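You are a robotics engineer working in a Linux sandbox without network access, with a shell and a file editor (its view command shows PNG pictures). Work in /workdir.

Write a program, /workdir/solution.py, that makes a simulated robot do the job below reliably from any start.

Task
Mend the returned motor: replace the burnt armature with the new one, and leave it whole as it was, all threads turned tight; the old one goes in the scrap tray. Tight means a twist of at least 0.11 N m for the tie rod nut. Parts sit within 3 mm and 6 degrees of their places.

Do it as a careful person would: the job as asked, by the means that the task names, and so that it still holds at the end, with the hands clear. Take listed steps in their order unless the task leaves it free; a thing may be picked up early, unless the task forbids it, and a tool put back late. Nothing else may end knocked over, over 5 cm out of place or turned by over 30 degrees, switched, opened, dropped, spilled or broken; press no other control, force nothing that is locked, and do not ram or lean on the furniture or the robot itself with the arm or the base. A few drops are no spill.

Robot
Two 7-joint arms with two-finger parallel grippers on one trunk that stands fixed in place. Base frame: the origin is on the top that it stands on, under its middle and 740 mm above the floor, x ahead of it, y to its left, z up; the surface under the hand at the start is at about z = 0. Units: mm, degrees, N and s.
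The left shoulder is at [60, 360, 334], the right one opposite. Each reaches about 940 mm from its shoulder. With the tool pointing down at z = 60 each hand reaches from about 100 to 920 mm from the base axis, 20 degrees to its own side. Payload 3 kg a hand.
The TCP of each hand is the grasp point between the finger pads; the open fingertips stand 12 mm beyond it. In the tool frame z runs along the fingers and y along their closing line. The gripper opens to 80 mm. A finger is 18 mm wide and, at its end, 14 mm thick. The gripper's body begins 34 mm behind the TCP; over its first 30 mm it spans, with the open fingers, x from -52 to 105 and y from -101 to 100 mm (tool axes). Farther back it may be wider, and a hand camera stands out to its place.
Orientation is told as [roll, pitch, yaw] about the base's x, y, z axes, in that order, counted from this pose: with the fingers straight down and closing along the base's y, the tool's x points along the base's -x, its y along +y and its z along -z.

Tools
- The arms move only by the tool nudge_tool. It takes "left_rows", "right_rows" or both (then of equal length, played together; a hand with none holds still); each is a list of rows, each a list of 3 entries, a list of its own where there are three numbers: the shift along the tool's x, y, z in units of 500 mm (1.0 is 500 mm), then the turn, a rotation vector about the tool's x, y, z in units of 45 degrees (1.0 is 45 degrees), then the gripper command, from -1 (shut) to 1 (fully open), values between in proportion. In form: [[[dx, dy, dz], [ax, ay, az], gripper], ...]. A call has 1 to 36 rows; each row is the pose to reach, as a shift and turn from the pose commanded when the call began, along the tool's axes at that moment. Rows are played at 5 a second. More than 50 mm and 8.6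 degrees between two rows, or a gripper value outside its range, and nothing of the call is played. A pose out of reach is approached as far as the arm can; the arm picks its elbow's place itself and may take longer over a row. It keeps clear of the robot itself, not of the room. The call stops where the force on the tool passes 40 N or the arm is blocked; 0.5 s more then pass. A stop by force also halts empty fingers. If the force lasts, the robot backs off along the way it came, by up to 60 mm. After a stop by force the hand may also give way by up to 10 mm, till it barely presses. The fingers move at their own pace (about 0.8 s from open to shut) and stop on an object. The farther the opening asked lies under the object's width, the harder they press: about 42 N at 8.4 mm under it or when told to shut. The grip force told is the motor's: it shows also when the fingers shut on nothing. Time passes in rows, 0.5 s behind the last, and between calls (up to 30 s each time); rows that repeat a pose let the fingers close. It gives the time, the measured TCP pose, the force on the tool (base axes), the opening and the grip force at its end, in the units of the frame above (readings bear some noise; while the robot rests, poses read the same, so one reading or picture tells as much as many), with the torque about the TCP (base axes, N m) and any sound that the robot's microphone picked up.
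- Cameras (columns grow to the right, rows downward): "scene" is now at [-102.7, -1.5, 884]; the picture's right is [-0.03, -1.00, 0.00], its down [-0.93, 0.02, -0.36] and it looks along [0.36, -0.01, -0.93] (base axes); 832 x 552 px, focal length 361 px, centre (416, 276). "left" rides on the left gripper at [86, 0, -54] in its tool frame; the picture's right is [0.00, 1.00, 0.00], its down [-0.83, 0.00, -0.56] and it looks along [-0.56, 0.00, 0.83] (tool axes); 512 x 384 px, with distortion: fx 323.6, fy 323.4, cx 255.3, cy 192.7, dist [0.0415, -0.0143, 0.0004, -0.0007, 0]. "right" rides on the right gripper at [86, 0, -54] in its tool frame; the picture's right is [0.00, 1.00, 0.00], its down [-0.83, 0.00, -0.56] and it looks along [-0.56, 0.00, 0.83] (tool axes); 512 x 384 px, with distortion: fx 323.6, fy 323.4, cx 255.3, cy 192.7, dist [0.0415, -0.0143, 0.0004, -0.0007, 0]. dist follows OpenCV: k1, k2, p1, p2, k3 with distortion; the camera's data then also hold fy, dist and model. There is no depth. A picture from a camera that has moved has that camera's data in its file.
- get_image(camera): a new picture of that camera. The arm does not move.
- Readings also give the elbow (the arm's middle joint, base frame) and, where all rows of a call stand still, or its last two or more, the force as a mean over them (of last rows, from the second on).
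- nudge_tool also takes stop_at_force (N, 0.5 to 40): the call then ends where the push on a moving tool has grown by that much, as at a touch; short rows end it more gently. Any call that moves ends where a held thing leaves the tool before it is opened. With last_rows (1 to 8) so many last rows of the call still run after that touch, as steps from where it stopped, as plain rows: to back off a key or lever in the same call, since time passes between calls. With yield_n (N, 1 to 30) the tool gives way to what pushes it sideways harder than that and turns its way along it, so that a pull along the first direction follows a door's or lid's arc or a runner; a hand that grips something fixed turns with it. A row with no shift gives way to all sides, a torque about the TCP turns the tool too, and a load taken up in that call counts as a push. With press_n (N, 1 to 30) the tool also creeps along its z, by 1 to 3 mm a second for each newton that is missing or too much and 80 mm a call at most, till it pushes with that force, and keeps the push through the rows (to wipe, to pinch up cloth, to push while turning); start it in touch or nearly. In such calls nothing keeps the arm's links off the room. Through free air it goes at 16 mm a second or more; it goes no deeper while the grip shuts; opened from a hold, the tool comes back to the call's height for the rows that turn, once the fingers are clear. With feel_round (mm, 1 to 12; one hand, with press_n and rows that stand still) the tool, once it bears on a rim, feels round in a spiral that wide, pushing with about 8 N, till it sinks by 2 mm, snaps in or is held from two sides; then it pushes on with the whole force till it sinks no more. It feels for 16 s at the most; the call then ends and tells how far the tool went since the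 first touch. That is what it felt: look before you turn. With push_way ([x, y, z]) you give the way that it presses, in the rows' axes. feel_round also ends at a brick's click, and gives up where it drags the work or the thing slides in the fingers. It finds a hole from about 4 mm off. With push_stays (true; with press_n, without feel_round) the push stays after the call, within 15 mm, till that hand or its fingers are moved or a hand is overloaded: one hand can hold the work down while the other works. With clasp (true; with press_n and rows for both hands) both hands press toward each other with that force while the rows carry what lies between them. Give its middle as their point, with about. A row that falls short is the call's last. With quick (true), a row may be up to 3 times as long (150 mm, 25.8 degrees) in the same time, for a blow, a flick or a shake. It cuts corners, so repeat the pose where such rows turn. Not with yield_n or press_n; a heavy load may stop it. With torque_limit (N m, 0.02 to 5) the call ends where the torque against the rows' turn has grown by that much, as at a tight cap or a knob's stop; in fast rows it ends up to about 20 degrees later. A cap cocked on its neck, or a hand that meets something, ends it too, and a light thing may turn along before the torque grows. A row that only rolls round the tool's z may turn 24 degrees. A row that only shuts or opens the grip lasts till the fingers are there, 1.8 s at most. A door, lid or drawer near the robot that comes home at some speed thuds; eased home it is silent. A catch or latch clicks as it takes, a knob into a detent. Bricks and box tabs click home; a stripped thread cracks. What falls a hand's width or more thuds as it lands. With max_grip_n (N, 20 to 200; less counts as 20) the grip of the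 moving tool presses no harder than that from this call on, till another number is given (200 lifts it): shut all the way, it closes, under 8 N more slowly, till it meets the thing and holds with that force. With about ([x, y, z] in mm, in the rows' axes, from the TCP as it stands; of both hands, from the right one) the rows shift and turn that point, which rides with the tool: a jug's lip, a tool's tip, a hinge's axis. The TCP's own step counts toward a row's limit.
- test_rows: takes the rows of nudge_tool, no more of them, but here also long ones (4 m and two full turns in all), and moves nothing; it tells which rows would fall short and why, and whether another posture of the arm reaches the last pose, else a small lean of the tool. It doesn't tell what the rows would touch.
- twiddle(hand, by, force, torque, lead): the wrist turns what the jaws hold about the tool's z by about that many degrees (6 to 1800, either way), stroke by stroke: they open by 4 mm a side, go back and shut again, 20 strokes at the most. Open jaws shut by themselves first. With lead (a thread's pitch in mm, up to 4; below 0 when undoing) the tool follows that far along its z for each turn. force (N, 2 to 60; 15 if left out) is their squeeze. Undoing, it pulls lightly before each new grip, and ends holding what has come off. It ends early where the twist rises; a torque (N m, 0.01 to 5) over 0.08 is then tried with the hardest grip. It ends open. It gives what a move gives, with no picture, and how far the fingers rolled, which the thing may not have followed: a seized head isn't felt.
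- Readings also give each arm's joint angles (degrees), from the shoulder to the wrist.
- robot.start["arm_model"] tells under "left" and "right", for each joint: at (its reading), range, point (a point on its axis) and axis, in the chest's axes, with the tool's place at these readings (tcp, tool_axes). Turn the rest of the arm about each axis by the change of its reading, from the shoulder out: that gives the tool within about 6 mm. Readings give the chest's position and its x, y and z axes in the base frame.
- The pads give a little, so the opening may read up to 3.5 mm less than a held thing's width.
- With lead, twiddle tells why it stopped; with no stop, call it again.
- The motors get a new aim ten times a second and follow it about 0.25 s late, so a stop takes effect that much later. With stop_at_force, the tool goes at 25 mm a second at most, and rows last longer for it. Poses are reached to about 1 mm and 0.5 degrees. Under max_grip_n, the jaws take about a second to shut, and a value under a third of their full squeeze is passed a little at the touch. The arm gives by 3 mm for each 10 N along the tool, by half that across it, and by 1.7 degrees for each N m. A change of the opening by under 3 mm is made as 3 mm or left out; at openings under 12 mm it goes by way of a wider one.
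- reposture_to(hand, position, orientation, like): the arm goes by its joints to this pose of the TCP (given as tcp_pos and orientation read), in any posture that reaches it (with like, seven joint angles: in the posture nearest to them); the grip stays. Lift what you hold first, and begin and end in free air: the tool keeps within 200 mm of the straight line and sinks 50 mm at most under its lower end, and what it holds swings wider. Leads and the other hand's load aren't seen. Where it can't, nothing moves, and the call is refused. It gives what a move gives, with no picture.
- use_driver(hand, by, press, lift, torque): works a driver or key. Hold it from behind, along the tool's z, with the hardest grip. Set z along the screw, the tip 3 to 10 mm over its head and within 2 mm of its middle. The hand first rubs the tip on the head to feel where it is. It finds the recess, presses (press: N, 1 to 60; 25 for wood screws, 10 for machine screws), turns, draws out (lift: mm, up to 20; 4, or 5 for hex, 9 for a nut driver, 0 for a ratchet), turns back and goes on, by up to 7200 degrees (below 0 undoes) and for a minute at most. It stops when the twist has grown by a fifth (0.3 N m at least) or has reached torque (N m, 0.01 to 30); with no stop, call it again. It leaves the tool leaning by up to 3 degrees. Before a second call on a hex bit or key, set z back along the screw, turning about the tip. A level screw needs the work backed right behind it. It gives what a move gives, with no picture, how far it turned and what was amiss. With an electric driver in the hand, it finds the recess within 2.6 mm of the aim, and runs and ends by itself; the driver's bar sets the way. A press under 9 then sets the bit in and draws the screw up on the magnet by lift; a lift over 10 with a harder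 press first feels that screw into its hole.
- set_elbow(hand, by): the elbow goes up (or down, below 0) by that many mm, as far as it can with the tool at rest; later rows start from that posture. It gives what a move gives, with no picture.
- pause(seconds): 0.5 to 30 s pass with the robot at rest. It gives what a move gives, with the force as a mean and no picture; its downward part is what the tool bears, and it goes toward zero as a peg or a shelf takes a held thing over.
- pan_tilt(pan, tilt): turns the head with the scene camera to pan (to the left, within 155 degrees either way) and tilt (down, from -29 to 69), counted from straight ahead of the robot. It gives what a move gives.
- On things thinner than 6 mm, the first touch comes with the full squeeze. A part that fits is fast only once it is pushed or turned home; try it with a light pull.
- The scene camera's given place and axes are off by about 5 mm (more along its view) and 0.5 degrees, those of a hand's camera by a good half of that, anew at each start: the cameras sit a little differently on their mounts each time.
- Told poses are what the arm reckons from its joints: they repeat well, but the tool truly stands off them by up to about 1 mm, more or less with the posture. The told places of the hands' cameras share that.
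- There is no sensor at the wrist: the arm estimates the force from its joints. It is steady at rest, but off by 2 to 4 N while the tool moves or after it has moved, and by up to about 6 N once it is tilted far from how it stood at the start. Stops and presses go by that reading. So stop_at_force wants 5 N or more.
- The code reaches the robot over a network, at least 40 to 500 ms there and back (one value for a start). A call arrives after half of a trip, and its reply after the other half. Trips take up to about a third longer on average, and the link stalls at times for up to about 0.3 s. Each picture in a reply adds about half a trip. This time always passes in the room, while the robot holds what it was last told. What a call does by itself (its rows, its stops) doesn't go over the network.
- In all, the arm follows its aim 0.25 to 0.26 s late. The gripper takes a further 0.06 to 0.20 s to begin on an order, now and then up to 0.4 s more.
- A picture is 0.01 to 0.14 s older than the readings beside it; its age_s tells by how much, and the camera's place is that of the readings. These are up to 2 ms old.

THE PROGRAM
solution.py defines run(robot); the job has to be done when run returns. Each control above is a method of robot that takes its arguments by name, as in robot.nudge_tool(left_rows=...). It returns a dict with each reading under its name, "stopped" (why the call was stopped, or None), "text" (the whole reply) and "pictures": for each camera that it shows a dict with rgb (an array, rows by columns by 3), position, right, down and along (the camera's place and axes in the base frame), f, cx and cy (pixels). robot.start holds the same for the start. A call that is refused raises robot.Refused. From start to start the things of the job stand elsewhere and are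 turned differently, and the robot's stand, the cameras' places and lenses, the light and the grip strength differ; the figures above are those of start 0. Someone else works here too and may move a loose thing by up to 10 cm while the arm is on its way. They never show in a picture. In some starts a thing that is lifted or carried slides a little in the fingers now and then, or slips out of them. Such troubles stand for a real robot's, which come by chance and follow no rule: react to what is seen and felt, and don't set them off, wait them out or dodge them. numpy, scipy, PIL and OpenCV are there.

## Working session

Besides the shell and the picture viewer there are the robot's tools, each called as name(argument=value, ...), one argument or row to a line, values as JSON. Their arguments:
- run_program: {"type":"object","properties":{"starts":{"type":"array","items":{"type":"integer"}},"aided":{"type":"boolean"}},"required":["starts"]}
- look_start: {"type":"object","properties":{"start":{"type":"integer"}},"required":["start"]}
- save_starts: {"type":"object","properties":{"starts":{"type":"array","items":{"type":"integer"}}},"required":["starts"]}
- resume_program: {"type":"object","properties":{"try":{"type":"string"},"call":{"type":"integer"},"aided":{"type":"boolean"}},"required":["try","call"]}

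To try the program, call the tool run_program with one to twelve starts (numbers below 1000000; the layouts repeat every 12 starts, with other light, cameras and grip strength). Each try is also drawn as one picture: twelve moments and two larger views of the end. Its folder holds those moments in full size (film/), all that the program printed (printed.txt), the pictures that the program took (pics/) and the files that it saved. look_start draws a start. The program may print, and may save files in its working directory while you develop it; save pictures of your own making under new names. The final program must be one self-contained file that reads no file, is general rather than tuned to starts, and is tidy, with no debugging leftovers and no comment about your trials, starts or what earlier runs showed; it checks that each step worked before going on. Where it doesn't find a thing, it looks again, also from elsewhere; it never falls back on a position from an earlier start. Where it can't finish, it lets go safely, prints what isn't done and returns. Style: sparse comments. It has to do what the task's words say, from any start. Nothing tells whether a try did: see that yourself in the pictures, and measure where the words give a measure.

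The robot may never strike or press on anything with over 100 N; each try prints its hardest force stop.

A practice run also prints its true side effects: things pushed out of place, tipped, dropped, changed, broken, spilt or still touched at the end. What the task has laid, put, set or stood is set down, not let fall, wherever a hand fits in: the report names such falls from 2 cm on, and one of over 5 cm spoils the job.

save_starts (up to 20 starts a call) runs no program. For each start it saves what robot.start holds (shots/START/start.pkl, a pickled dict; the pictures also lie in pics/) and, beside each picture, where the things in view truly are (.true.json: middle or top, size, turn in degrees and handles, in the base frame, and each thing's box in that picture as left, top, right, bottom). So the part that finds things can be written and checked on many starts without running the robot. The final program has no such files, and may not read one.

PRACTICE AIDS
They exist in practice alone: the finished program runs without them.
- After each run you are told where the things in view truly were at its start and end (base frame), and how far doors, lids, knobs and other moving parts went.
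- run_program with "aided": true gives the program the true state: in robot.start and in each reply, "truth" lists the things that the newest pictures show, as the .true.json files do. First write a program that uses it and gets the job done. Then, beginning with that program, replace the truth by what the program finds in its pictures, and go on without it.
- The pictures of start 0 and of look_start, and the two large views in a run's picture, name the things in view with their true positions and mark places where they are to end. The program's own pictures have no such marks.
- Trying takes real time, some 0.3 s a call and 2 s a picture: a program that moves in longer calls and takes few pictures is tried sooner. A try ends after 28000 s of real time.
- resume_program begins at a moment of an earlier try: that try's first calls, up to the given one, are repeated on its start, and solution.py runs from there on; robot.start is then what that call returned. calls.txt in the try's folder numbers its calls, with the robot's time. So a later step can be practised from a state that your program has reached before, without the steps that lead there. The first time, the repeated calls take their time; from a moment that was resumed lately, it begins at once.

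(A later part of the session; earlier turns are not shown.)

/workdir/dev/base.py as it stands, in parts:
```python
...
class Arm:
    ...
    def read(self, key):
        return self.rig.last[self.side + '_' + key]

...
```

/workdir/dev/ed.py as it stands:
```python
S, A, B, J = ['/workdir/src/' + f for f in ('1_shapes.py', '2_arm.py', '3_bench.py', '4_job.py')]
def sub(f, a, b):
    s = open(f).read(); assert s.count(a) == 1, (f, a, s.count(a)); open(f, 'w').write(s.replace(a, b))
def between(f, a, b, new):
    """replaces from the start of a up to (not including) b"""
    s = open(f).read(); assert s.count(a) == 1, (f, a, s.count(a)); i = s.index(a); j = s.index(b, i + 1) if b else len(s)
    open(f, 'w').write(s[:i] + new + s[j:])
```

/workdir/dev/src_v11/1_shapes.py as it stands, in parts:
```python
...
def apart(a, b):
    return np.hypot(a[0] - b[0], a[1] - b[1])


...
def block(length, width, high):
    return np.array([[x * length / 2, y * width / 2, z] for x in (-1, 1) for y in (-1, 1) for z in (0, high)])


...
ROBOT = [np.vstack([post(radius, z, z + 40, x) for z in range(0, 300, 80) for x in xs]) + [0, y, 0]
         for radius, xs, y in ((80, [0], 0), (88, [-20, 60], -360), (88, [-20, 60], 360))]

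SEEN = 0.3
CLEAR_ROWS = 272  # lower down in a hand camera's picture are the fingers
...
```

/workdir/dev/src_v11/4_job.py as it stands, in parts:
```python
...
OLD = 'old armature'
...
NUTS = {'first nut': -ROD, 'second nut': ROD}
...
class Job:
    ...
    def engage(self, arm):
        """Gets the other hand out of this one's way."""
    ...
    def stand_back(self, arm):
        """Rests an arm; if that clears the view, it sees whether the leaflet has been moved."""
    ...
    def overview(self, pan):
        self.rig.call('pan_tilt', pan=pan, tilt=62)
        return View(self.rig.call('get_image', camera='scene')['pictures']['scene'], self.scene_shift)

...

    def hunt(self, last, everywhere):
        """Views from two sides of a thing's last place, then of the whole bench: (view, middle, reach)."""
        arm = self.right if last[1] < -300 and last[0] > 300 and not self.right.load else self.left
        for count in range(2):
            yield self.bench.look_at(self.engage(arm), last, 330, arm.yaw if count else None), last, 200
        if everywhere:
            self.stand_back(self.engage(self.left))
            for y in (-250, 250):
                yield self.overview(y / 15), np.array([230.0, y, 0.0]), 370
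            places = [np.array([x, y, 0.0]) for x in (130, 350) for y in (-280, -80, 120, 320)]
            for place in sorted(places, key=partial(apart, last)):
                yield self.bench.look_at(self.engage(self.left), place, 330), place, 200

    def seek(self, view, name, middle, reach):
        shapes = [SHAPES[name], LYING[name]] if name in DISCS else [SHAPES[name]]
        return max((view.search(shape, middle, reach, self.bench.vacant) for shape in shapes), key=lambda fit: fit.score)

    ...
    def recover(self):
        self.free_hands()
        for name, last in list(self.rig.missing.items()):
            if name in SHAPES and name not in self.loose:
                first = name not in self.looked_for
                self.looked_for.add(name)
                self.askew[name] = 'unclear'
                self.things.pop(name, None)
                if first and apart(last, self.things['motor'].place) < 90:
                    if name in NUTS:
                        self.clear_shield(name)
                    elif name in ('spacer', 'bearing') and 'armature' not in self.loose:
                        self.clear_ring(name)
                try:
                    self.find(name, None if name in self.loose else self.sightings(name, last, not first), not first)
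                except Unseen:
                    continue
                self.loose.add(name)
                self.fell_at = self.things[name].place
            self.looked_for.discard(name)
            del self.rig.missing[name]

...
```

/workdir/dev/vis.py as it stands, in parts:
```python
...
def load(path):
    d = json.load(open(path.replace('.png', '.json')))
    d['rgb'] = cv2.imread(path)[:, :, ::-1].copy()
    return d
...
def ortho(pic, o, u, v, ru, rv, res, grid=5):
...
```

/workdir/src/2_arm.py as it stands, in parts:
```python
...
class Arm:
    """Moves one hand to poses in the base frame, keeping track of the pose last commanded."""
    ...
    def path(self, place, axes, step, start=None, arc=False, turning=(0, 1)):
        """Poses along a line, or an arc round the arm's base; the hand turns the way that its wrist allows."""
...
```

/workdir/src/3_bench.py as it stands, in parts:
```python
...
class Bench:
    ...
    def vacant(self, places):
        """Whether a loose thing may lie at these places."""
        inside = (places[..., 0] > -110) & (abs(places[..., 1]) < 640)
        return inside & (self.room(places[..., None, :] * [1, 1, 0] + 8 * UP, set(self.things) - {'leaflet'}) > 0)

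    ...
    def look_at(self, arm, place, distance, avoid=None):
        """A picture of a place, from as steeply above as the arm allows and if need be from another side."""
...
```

View /workdir/runs/068_start206/film.png

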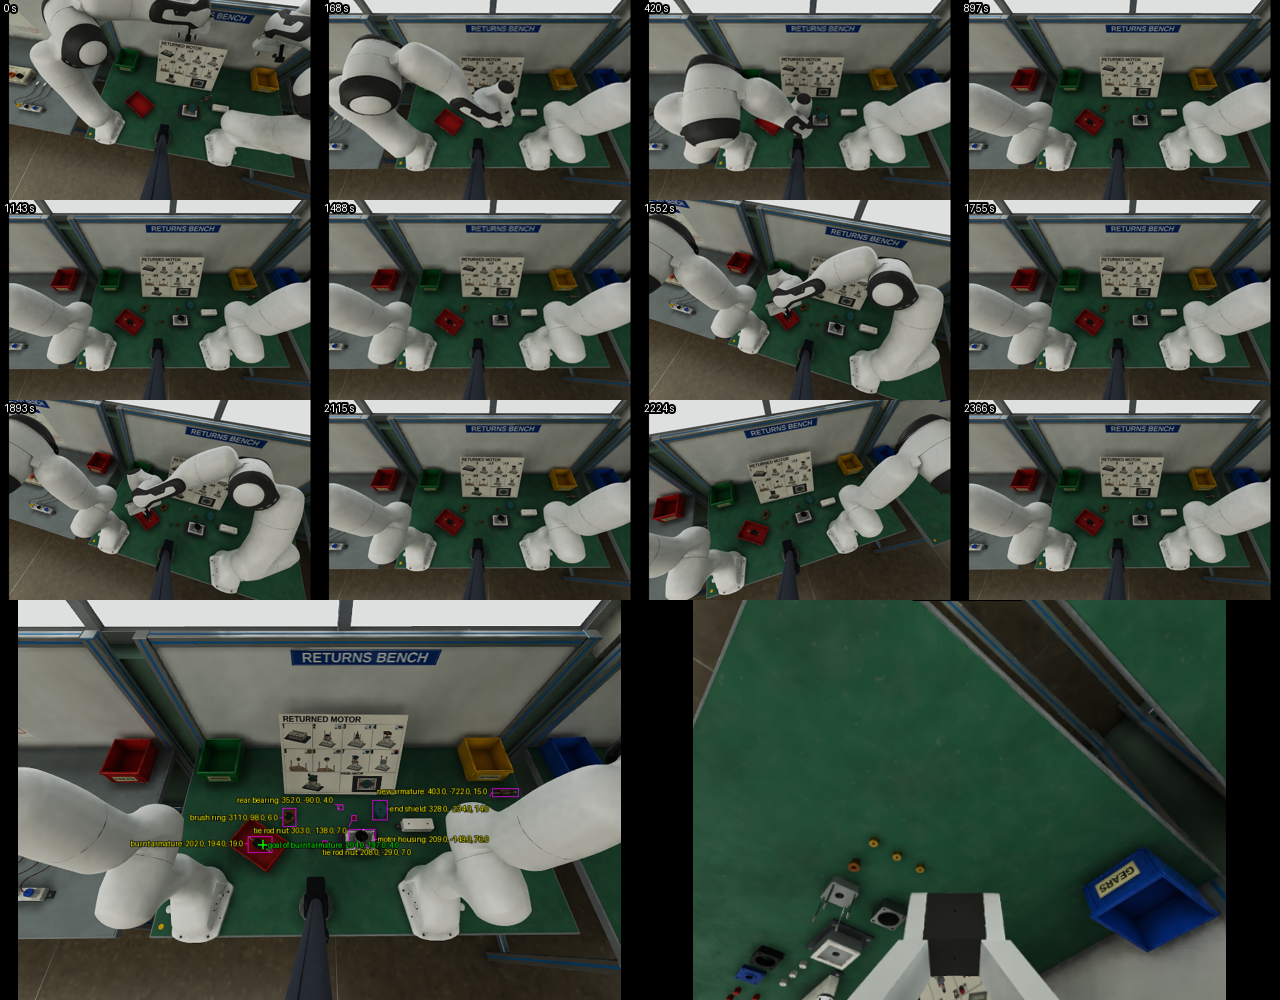

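View /workdir/runs/068_start214/film.png

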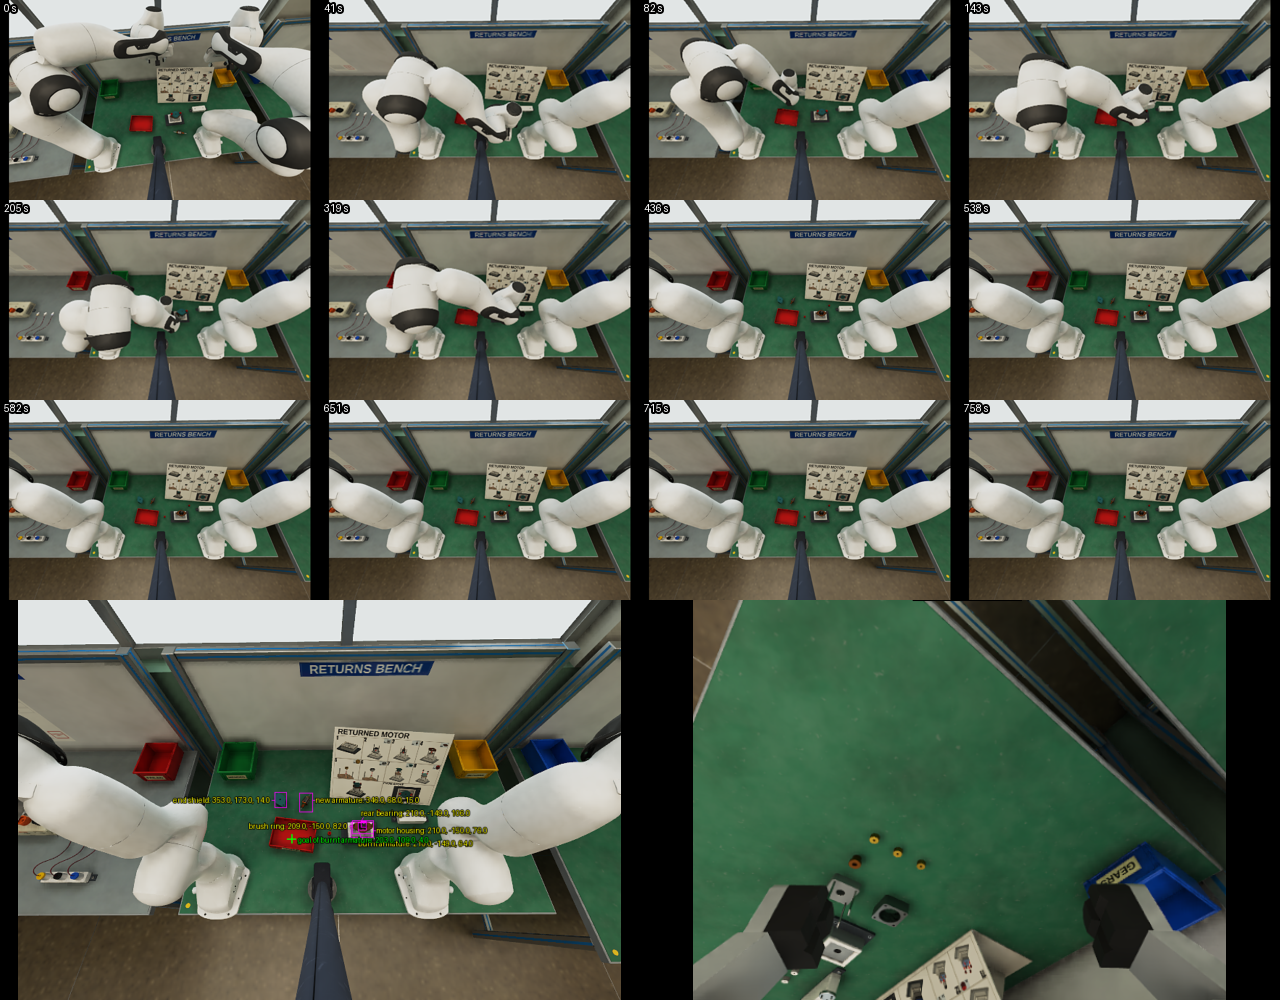

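```bash
cd /workdir && cat dev/sheet.py; cat dev/pic.py | head -30; ls runs/068_start214/pics | grep png | tr '\n' ' '; echo; sed -n 205,275p runs/068_start214/calls.txt | tr '\n' ';'
```

```text
import sys,glob
from PIL import Image, ImageDraw
# usage: sheet.py out cols scale rot180(0/1) files...
out,cols,sc,r=sys.argv[1],int(sys.argv[2]),float(sys.argv[3]),int(sys.argv[4])
fs=sys.argv[5:]
ims=[]
for f in fs:
    im=Image.open(f).convert('RGB')
    if r: im=im.rotate(180)
    im=im.resize((int(im.width*sc),int(im.height*sc)),Image.LANCZOS)
    ImageDraw.Draw(im).text((3,3),f.split('/')[-1],fill=(255,255,0))
    ims.append(im)
w=max(i.width for i in ims);h=max(i.height for i in ims)
W=Image.new('RGB',(w*cols,h*((len(ims)+cols-1)//cols)))
for i,im in enumerate(ims): W.paste(im,((i%cols)*w,(i//cols)*h))
W.save(out)
import re, glob, sys
def looks(run):
    """yields (line number, picture file) for each hand-camera look in the log"""
    pics = {c: iter(sorted(glob.glob(run + '/pics/*_%s.png' % n), key=lambda f: int(f.split('/')[-1].split('_')[0]))[1:]) for c, n in (('L', 'left'), ('R', 'right'))}
    for i, l in enumerate(open(run + '/log.txt'), 1):
        m = re.search(r'([LR])\.look\(\)', l)
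        if m: yield i, next(pics[m[1]], None)
if __name__ == '__main__':   # pic.py RUN REGEX [count] : pictures from the look before the first match on
    run = glob.glob('/workdir/runs/%s*' % sys.argv[1])[0]
    n = next(i for i, l in enumerate(open(run + '/log.txt'), 1) if re.search(sys.argv[2], l))
    L = list(looks(run)); k = max(j for j, (i, f) in enumerate(L) if i <= n)
    print(' '.join(f for i, f in L[k:k + int((sys.argv + [1])[3])]))
000_left.png 000_right.png 000_scene.png 013_scene.png 019_left.png 022_left.png 027_left.png 031_left.png 038_left.png 058_left.png 062_left.png 238_left.png 239_left.png 242_left.png 246_left.png 248_left.png 252_left.png 254_left.png 261_scene.png 267_scene.png 272_left.png 274_left.png 281_scene.png 287_scene.png 292_left.png 294_left.png 300_scene.png 306_scene.png 311_left.png 313_left.png 319_scene.png 325_scene.png 330_left.png 332_left.png 338_scene.png 344_scene.png 349_left.png 351_left.png 357_scene.png 363_scene.png 368_left.png 370_left.png 376_scene.png 382_scene.png 387_left.png 391_left.png 403_scene.png 409_scene.png 414_left.png 416_left.png 422_scene.png 428_scene.png 433_left.png 435_left.png 441_scene.png 447_scene.png 
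205 416.1 s test_rows;206 417.9 s nudge_tool;207 418.0 s get_image;208 418.6 s test_rows;209 419.7 s get_image;210 420.1 s test_rows;211 420.3 s test_rows;212 421.5 s nudge_tool;213 421.7 s get_image;214 422.2 s test_rows;215 423.2 s get_image;216 423.6 s test_rows;217 423.9 s test_rows;218 431.3 s nudge_tool;219 435.1 s reposture_to;220 436.2 s pan_tilt;221 436.4 s get_image;222 439.3 s reposture_to;223 439.7 s test_rows;224 440.5 s nudge_tool;225 443.7 s reposture_to;226 444.8 s pan_tilt;227 444.9 s get_image;228 448.0 s reposture_to;229 451.1 s reposture_to;230 451.2 s test_rows;231 455.4 s nudge_tool;232 455.5 s get_image;233 456.0 s test_rows;234 457.0 s get_image;235 457.4 s test_rows;236 457.7 s test_rows;237 464.9 s nudge_tool;238 468.4 s reposture_to;239 469.6 s pan_tilt;240 469.8 s get_image;241 472.9 s reposture_to;242 473.1 s test_rows;243 473.9 s nudge_tool;244 477.7 s reposture_to;245 478.8 s pan_tilt;246 479.0 s get_image;247 482.2 s reposture_to;248 485.3 s reposture_to;249 485.5 s test_rows;250 488.9 s nudge_tool;251 489.2 s get_image;252 489.7 s test_rows;253 490.7 s get_image;254 491.1 s test_rows;255 491.4 s test_rows;256 498.6 s nudge_tool;257 502.2 s reposture_to;258 503.4 s pan_tilt;259 503.5 s get_image;260 507.4 s reposture_to;261 507.6 s test_rows;262 508.5 s nudge_tool;263 512.2 s reposture_to;264 513.3 s pan_tilt;265 513.5 s get_image;266 516.7 s reposture_to;267 519.8 s reposture_to;268 519.9 s test_rows;269 523.9 s nudge_tool;270 524.0 s get_image;271 524.5 s test_rows;272 525.4 s get_image;273 525.8 s test_rows;274 526.0 s test_rows;275 533.3 s nudge_tool;
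```

```bash
cd /workdir && for s in 212 200; do r=$(ls -d runs/06[28]_start$s); echo $r; awk '{print $4}' $r/calls.txt | sort | uniq -c | tr '\n' ' '; echo; done; grep -v -E "s (nudge_tool|test_rows|get_image|reposture_to|twiddle|pan_tilt)$" runs/068_start212/calls.txt | head; cat dev/tail.py; cat dev/build.py
```

```text
runs/068_start212
     51 get_image     518 nudge_tool       3 pan_tilt      19 reposture_to     148 test_rows       8 twiddle 
runs/062_start200
     57 get_image     557 nudge_tool       3 pan_tilt      20 reposture_to     160 test_rows      10 twiddle 


# ---- dev tail ----
import pickle, base64, functools, traceback, time as _time
np.set_printoptions(suppress=True, precision=2, linewidth=250)
LOG = open('log.txt', 'w')
DEPTH = [0]


def log(*a):
    print(' ' * DEPTH[0], *a, file=LOG, flush=True)


def short(v):
    if isinstance(v, Fit):
        return 'Fit(%.2f %s %.1f)' % (v.score, v.place, v.yaw)
    if isinstance(v, Shape):
        return next((k for k, s in globals().items() if s is v), 'shape')
    if isinstance(v, Arm):
        return v.name[0].upper()
    if isinstance(v, Grasp):
        return 'Grasp(%s %s)' % (v.site, np.array(v[1:]))
    if isinstance(v, np.ndarray) and v.shape == (3, 3):
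        return 'ypr%s' % Rotation.from_matrix(v @ DOWN_AXES).as_euler('ZXY', degrees=True)[[0, 2, 1]].round(1)
    if isinstance(v, (list, tuple)) and len(v) > 4:
        return '[%d]' % len(v)
    if isinstance(v, (list, tuple)):
        return '(' + ' '.join(map(short, v)) + ')'
    if isinstance(v, (float, np.floating)):
        return '%.2f' % v
    if isinstance(v, (View, Job, Bench)):
        return ''
    return str(v)


def state(a):
    return '| #%d t%.0f p%s %s e%s F%s T%.2f gap %.1f/%.0f j%s' % (CALLS[0], a.rig.readings['time_s'], a.place, short(a.axes), a.place - a.aim, a.reading('wrist_force'), a.reading('torque')[2], a.gap, a.reading('finger_force'), a.reading('joint angles')[[0, 2, 4, 6]].astype(int))


def spy(cls, names, before=False):
    for n in names.split():
        if not hasattr(cls, n):
            continue
        def make(f, n=n):
            @functools.wraps(f)
            def g(self, *a, **k):
                head = '%s%s(%s)' % (short(self) + '.' if cls is Arm else '', n, ' '.join([short(x) for x in a] + ['%s=%s' % (x, short(y)) for x, y in k.items()]))
                if before:
                    log('>', head)
                    DEPTH[0] += 1
                try:
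                    r = f(self, *a, **k)
                except Mishap as m:
                    log('!!', head, m, state(self) if cls is Arm else '')
                    raise
                finally:
                    if before:
                        DEPTH[0] -= 1
                if not before or r is not None:
                    log(head if not before else '< ' + n, '->', short(r), state(self) if cls is Arm else getattr(self, 'askew', None) or '')
                if n in TRUTH_AFTER:
                    truth()
                return r
            return g
        setattr(cls, n, make(getattr(cls, n)))


CALLS, PICS = [0], [0]
LAST = {}
SHOWN = {}
TRUTH_AFTER = {'look'}


def truth():
    for t in LAST.get('truth', []):
        if any(n in t['name'] for n in ('bin',)):
            continue
        c = t.get('centre') or t.get('top')
        line = '%s %s yaw %s tilt %s' % (t['name'], c, t.get('yaw'), t.get('tilt'))
        if line not in SHOWN:
            SHOWN[line] = 1
            log('      truth', line)


_call = Rig.call


def call(self, control, **arguments):
    CALLS[0] += 1
    r = _call(self, control, **arguments)
    LAST.update(r)
    if control == 'twiddle':
        log('   TWIDDLE', ' / '.join(l for l in r['text'].split('\n') if not l.startswith(('left_', 'right_', 'chest', 'head', 'time', 'truth')))[:500])
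    if r.get('stopped'):
        log('   STOP #%d' % CALLS[0], control, r['stopped'][:150])
        if 'left the tool' in r['stopped']:
            log('#### SLIP', self.left.load, self.left.place, self.right.load, self.right.place, r['time_s'])
    odd = {k: v for k, v in r.items() if not k.startswith(('left_', 'right_', 'left j', 'right j', 'chest', 'head', 'time', 'text', 'truth', 'pict', 'stop', 'taken', 'every row'))}
    if odd:
        log('   odd #%d' % CALLS[0], str(odd)[:260])
    return r


Rig.call = call
spy(Arm, 'feel settle close_on release twiddle look reposture hold roll')
spy(View, 'locate search discord trace')
spy(Bench, 'best_grasp reaches edge_out')
spy(Job, ' '.join(n for n in vars(Job) if not n.startswith('_') and n not in ('steps', 'site', 'views', 'attempt', 'sightings', 'spare_is_ready', 'overview', 'is_sideways', 'is_ready', 'core_grasp', 'is_at_handover', 'engage', 'hand_for', 'swing_right', 'withdraw', 'hunt', 'isolate', 'seek') and callable(getattr(Job, n))), True)

_steps, _init, _run = Job.steps, Job.__init__, run
ARM_KEYS = 'aim aim_axes doubt grip load foot skew hang camera_shift held_gap grasp'.split()


def dump(job):
    plain = lambda v: ('Fit', tuple(v)) if isinstance(v, Fit) else v
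    return dict(calls=CALLS[0], things={k: tuple(v) for k, v in job.things.items()},
                arms=[{k: (tuple(a.grasp) if k == 'grasp' and a.grasp else getattr(a, k)) for k in ARM_KEYS if hasattr(a, k)} for a in (job.left, job.right)],
                reserved={k: tuple(v) for k, v in job.reserved.items()},
                rest={k: plain(v) for k, v in vars(job).items() if k not in ('rig', 'bench', 'left', 'right', 'things', 'reserved')})


def steps(self):
    out, states = [], {}
    for i, (what, step) in enumerate(_steps(self)):
        def go(i=i, what=what, step=step):
            log('==== STEP', i, what, 'after call', CALLS[0], 't', self.rig.readings['time_s'])
            if i not in states:
                states[i] = pickle.dumps(dump(self))
                pickle.dump(states, open('states.pkl', 'wb'))
            return step()
        if FIRST <= i <= FINAL:
            out.append((what, go))
    return out


def init(self, robot):
    _init(self, robot)
    JOB.append(self)
    if STATE:
        s = pickle.loads(base64.b64decode(STATE))
        CALLS[0] = s['calls']
        self.things.update({k: Fit(*v) for k, v in s['things'].items()})
        self.reserved.update({k: Fit(*v) for k, v in s['reserved'].items()})
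        for a, d in zip((self.left, self.right), s['arms']):
            vars(a).update(d)
            a.grasp = a.grasp and (SIDE if a.grasp[1:5] == SIDE[1:5] else Grasp(*a.grasp))
        vars(self).update({k: Fit(*v[1]) if isinstance(v, tuple) and v[:1] == ('Fit',) else v for k, v in s['rest'].items()})


JOB = []
Job.steps, Job.__init__ = steps, init


def run(robot):
    try:
        _run(robot)
        log('==== END calls', CALLS[0], 't', LAST.get('time_s'))
    except Exception:
        log('==== CRASH', traceback.format_exc())
        print('CRASH', traceback.format_exc()[-300:])
        for cam in ('left', 'right', 'scene'):
            JOB[0].rig.call('get_image', camera=cam)
            truth()
# usage: build.py [final] | [first=N] [last=N] [from=RUN] [extra=FILE]
import sys, glob, pickle, base64
opt = dict(a.split('=') if '=' in a else (a, 1) for a in sys.argv[1:])
s = ''.join(open(f).read() for f in sorted(glob.glob('/workdir/src/*.py')))
if 'final' not in opt:
    first, state = int(opt.get('first', 0)), ''
    if 'from' in opt:
        run = glob.glob('/workdir/runs/%s*' % opt['from'])[0]
        raw = pickle.load(open(run + '/states.pkl', 'rb'))[first]
        state = base64.b64encode(raw).decode()
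        print('resume', run.split('/')[-1], 'call', pickle.loads(raw)['calls'])
    s += '\n\nFIRST, FINAL, STATE = %d, %d, %r\n' % (first, int(opt.get('last', 99)), state)
    if 'extra' in opt:
        s += open(opt['extra']).read()
    s += open('/workdir/dev/tail.py').read()
compile(s, 'solution.py', 'exec')
open('/workdir/solution.py', 'w').write(s)
print(len(s.split('\n')), 'lines')
```

```bash
cd /workdir && P=runs/068_start214/pics; python dev/sheet.py /tmp/a.png 3 0.8 0 $P/238_left.png $P/239_left.png $P/242_left.png $P/246_left.png $P/248_left.png $P/252_left.png; python - <<'E'
import json
for n in (238,239,242,246,248,252,254):
    d=json.load(open('/workdir/runs/068_start214/pics/%d_left.json'%n)); print(n,[round(x) for x in d['position']],[round(x,2) for x in d['along']])
E
sed -n 170,206p runs/068_start214/calls.txt | tr '\n' ';'
```

```text
238 [210, -151, 331] [0.12, -0.1, -0.99]
239 [210, -151, 331] [0.12, -0.1, -0.99]
242 [119, -124, 255] [-0.1, -0.62, -0.78]
246 [2, -124, 255] [0.11, -0.62, -0.78]
248 [1, -124, 255] [0.11, -0.62, -0.78]
252 [-6, -126, 254] [0.11, -0.62, -0.78]
254 [-6, -126, 254] [0.11, -0.62, -0.78]
170 347.5 s nudge_tool;171 349.2 s nudge_tool;172 350.4 s nudge_tool;173 350.6 s test_rows;174 351.9 s nudge_tool;175 356.1 s nudge_tool;176 357.9 s nudge_tool;177 360.9 s nudge_tool;178 361.9 s test_rows;179 362.0 s test_rows;180 362.3 s test_rows;181 368.5 s nudge_tool;182 373.2 s nudge_tool;183 374.3 s nudge_tool;184 376.0 s nudge_tool;185 376.2 s test_rows;186 380.7 s nudge_tool;187 382.2 s nudge_tool;188 389.3 s nudge_tool;189 390.7 s nudge_tool;190 391.8 s nudge_tool;191 392.0 s test_rows;192 393.4 s nudge_tool;193 397.7 s nudge_tool;194 398.9 s nudge_tool;195 401.4 s nudge_tool;196 402.8 s nudge_tool;197 403.1 s test_rows;198 405.8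 s nudge_tool;199 405.9 s get_image;200 407.4 s get_image;201 407.9 s test_rows;202 415.4 s nudge_tool;203 415.5 s get_image;204 415.9 s test_rows;205 416.1 s test_rows;206 417.9 s nudge_tool;
```

View /tmp/a.png

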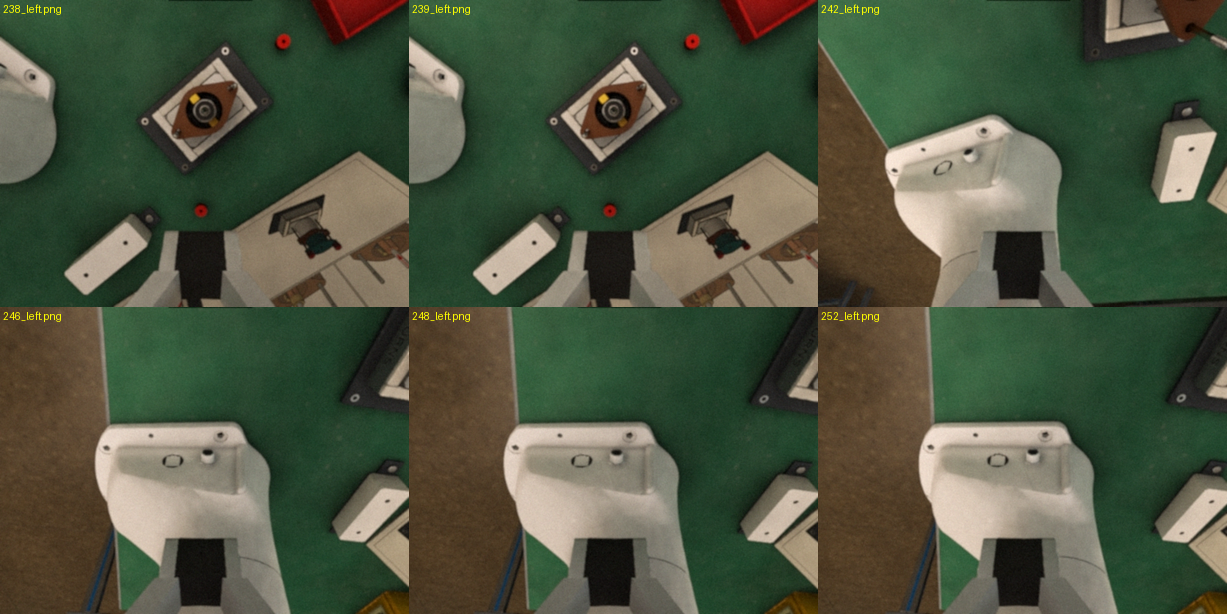

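```bash
cd /workdir && python - <<'E'
import sys, glob; sys.path.insert(0,'dev')
from vis import *
ims=[]
for f in ('runs/068_start214/pics/261_scene.png', sorted(glob.glob('runs/068_start211/pics/*_scene.png'))[1]):
    p=load(f)
    im=ortho(p,(250,-100,0),(0,-1,0),(-1,0,0),900,400,1.5,100)
    ims.append(im)
a=ortho(load('runs/068_start214/pics/246_left.png'),(0,-360,10),(0,-1,0),(-1,0,0),200,150,0.5,50)
b=ortho(load('runs/068_start214/pics/242_left.png'),(0,-360,10),(0,-1,0),(-1,0,0),100,150,0.5,50)
cv2.imwrite('/tmp/a.png',np.vstack(ims+[np.hstack([a,b])])[...,::-1])
E
```

```text
(no output)
```

View /tmp/a.png

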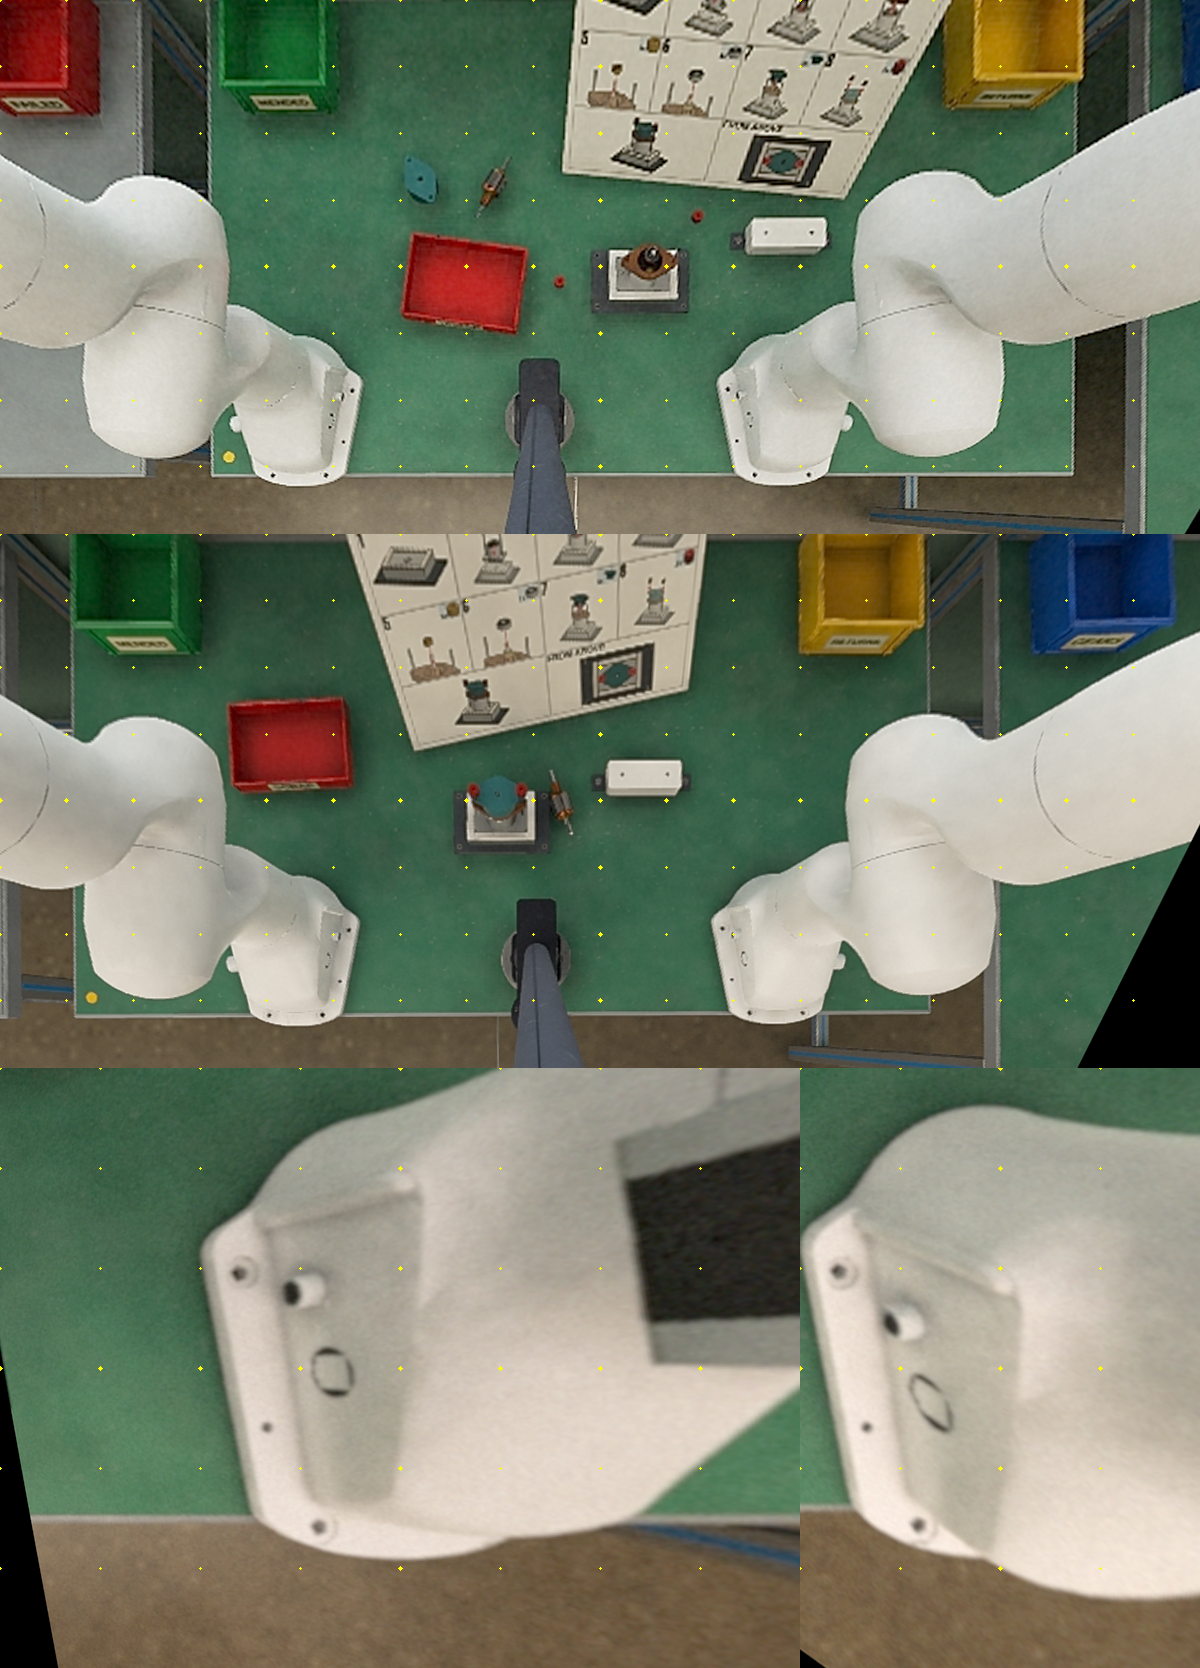

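```bash
cd /workdir && python - <<'E'
import sys; sys.path.insert(0,'dev')
from ed import *
sub(S, """         for radius, xs, y in ((80, [0], 0), (88, [-20, 60], -360), (88, [-20, 60], 360))]
""", """         for radius, xs, y in ((80, [0], 0), (88, [-20, 60], -360), (88, [-20, 60], 360))]
ROBOT += [block(196, 214, 24) + [-8, y, 0] for y in (-360, 360)]
""")
sub(B, '''        """Whether a loose thing may lie at these places."""
        inside = (places[..., 0] > -110) & (abs(places[..., 1]) < 640)
''', '''        """Whether a loose thing may lie at these places; the motor stands midway between the bench's ends."""
        inside = (places[..., 0] > -55) & (abs(places[..., 1] - self.things['motor'].place[1]) < 628)
''')
between(J, "    def hunt(self, last, everywhere):", "    def seek(self", '''    def view_of(self, place, again=False):
        far_right = place[1] < (-300 if place[0] > 300 else -450)
        arm = self.engage(self.right if far_right and not self.right.load else self.left)
        return self.bench.look_at(arm, place, 330, arm.yaw if again else None), place, 200

    def hunt(self, last, everywhere):
        """Views from two sides of a thing's last place, then of the whole bench: (view, middle, reach)."""
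        yield self.view_of(last)
        yield self.view_of(last, True)
        if everywhere:
            middle = self.things['motor'].place[1]
            self.stand_back(self.engage(self.left))
            for y in (middle - 290, middle + 290):
                yield self.overview(y / 15), np.array([230.0, y, 0.0]), 370
            places = [np.array([x, middle + y, 0.0]) for x in (130, 350) for y in range(-540, 541, 216)]
            for place in sorted(places, key=partial(apart, last)):
                if min(apart(place, arm.base) for arm in (self.left, self.right)) > 140:
                    yield self.view_of(place)

''')
sub(J, """                self.things.pop(name, None)
                if first and apart(last, self.things['motor'].place) < 90:
                    if name in NUTS:
""", """                self.things.pop(name, None)
                distance = apart(last, self.things['motor'].place)
                if first and distance < 90:
                    if name == OLD and distance < 15:
                        continue  # it has most likely fallen back in, which the step itself feels for
                    if name in NUTS:
""")
E
ls dev/x_*; for f in dev/x_drop*.py dev/x_slip*.py; do echo "== $f"; cat $f; done 2>/dev/null | head -120
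```

```text
dev/x_drop.py
dev/x_edge.py
dev/x_flip.py
dev/x_lost.py
dev/x_nut.py
dev/x_pull.py
dev/x_small.py
dev/x_stuck.py
dev/x_tmp.py
== dev/x_drop.py

# ---- dev: practice drops ----
DROP_P, DROP_MAX, DROP_SEED, DROP_ONLY, DROP_ROWS = 0.3, 3, 1, None, (4, 55)
class Dropper:
    def __init__(self, robot):
        self.robot, self.count, self.fuse = robot, 0, {}
        self.rng = np.random.default_rng(int(abs(robot.start['left_tcp_pos'][0]) * 100) + DROP_SEED)
    def __getattr__(self, k):
        return getattr(self.robot, k)
    def nudge_tool(self, **a):
        job = JOB[0]
        for arm in (job.left, job.right):
            rows = a.get(arm.name + '_rows')
            if rows and arm.load and arm.name in self.fuse and self.fuse[arm.name][1] == arm.load:
                n, name, at = self.fuse[arm.name]
                feet = [(arm.aim + arm.aim_axes @ r[0] * 500)[2] - arm.hang for r in rows]
                n = next((i for i in range(max(n, 0), len(rows)) if feet[i] > 25), None)
                if n is not None and not (job.left.load == 'bearing' and job.is_at_handover(job.right) and arm is job.left and arm.aim[2] < 420):
                    del self.fuse[arm.name]
                    self.count += 1
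                    g = min((arm.gap + 7) / 40 - 1, 1)
                    k = min(n + 1, len(rows) - 1)
                    rows = rows[:min(n, 31)] + [rows[min(n, 31)][:2] + [g]] + [rows[min(k, 32)][:2] + [g]] * 2 + [rows[min(k, 32)][:2] + [-1.0]]
                    r = dict(self.robot.nudge_tool(**{arm.name + '_rows': rows}))
                    r['stopped'] = 'the held thing left the tool (DROP)'
                    log('#### DROP', name, arm.name, np.round(r[arm.name + '_tcp_pos']), 'gap', r[arm.name + '_finger_gap'])
                    return r
                self.fuse[arm.name][0] -= len(rows)
        return self.robot.nudge_tool(**a)
_rig_init, _hold = Rig.__init__, Arm.hold
def rig_init(self, robot):
    _rig_init(self, Dropper(robot))
def hold(self, name, fit, grasp=None):
    _hold(self, name, fit, grasp)
    d = self.rig.robot
    d.fuse.pop(self.name, None)
    if name == OLD:
        return
    if d.count < DROP_MAX and d.rng.random() < DROP_P and (not DROP_ONLY or any(k in name for k in DROP_ONLY)):
        d.fuse[self.name] = [int(d.rng.integers(*DROP_ROWS)), name, self.place]
Rig.__init__, Arm.hold = rig_init, hold
== dev/x_slip*.py
```

```bash
cd /workdir; ls runs/068_start206/pics | grep -E "right.png" | tr '\n' ' '; python - <<'E'
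import json,glob
import numpy as np
for r in ('206','210'):
  for f in sorted(glob.glob('/workdir/runs/068_start%s/pics/*_right.json'%r), key=lambda f:int(f.split('/')[-1].split('_')[0]))[:6]:
    d=json.load(open(f)); p=np.array(d['position']); a=np.array(d['along']); print(r, f.split('/')[-1], p.round(), (p-a*p[2]/a[2]).round())
E
```

```text
000_right.png 1003_right.png 1007_right.png 1018_right.png 1028_right.png 1038_right.png 1091_right.png 1095_right.png 1106_right.png 1117_right.png 1127_right.png 374_right.png 379_right.png 390_right.png 421_right.png 431_right.png 436_right.png 458_right.png 462_right.png 473_right.png 479_right.png 489_right.png 497_right.png 549_right.png 553_right.png 564_right.png 570_right.png 580_right.png 590_right.png 644_right.png 648_right.png 659_right.png 665_right.png 675_right.png 685_right.png 739_right.png 743_right.png 754_right.png 760_right.png 770_right.png 780_right.png 831_right.png 835_right.png 848_right.png 856_right.png 909_right.png 913_right.png 924_right.png 930_right.png 942_right.png 950_right.png 206 000_right.json [ 414. -480.  374.] [ 669. -481.    0.]
206 374_right.json [202. 199. 330.] [253. 217.   0.]
206 379_right.json [164. 136. 226.] [210. 206.   0.]
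206 390_right.json [204. 196. 330.] [255. 213.   0.]
206 421_right.json [327. -33. 146.] [308. -19.   0.]
206 431_right.json [ 400. -462.  330.] [ 426. -507.    0.]
210 000_right.json [ 384. -494.  414.] [ 666. -494.    0.]
210 358_right.json [184. 178. 330.] [235. 197.   0.]
210 364_right.json [158.  85. 226.] [179. 164.   0.]
210 373_right.json [181. 170. 331.] [231. 189.   0.]
210 404_right.json [330. -36. 145.] [309. -25.   0.]
210 470_right.json [245. 213. 139.] [333. 248.   0.]
```

```bash
cd /workdir && python - <<'E'
s=open('dev/x_drop.py').read()
i=s.index("    if name == OLD:\n        return")
j=s.index("Rig.__init__, Arm.hold")
s=s[:i]+'''    key = (name, self.name)
    done = d.__dict__.setdefault('done', set())
    if key in done:
        return
    if key == (OLD, 'left') and not grasp:
        done.add(key)
        d.fuse[self.name] = [int(d.rng.integers(3, 14)), name, self.place]
    if key == ('armature', 'right') and grasp and grasp.pitch == 25:
        done.add(key)
        d.fuse[self.name] = [int(d.rng.integers(22, 62)), name, self.place]
'''+s[j:]
open('dev/x_far.py','w').write(s)
E
python dev/build.py last=10 extra=dev/x_far.py
```

```text
1945 lines
```

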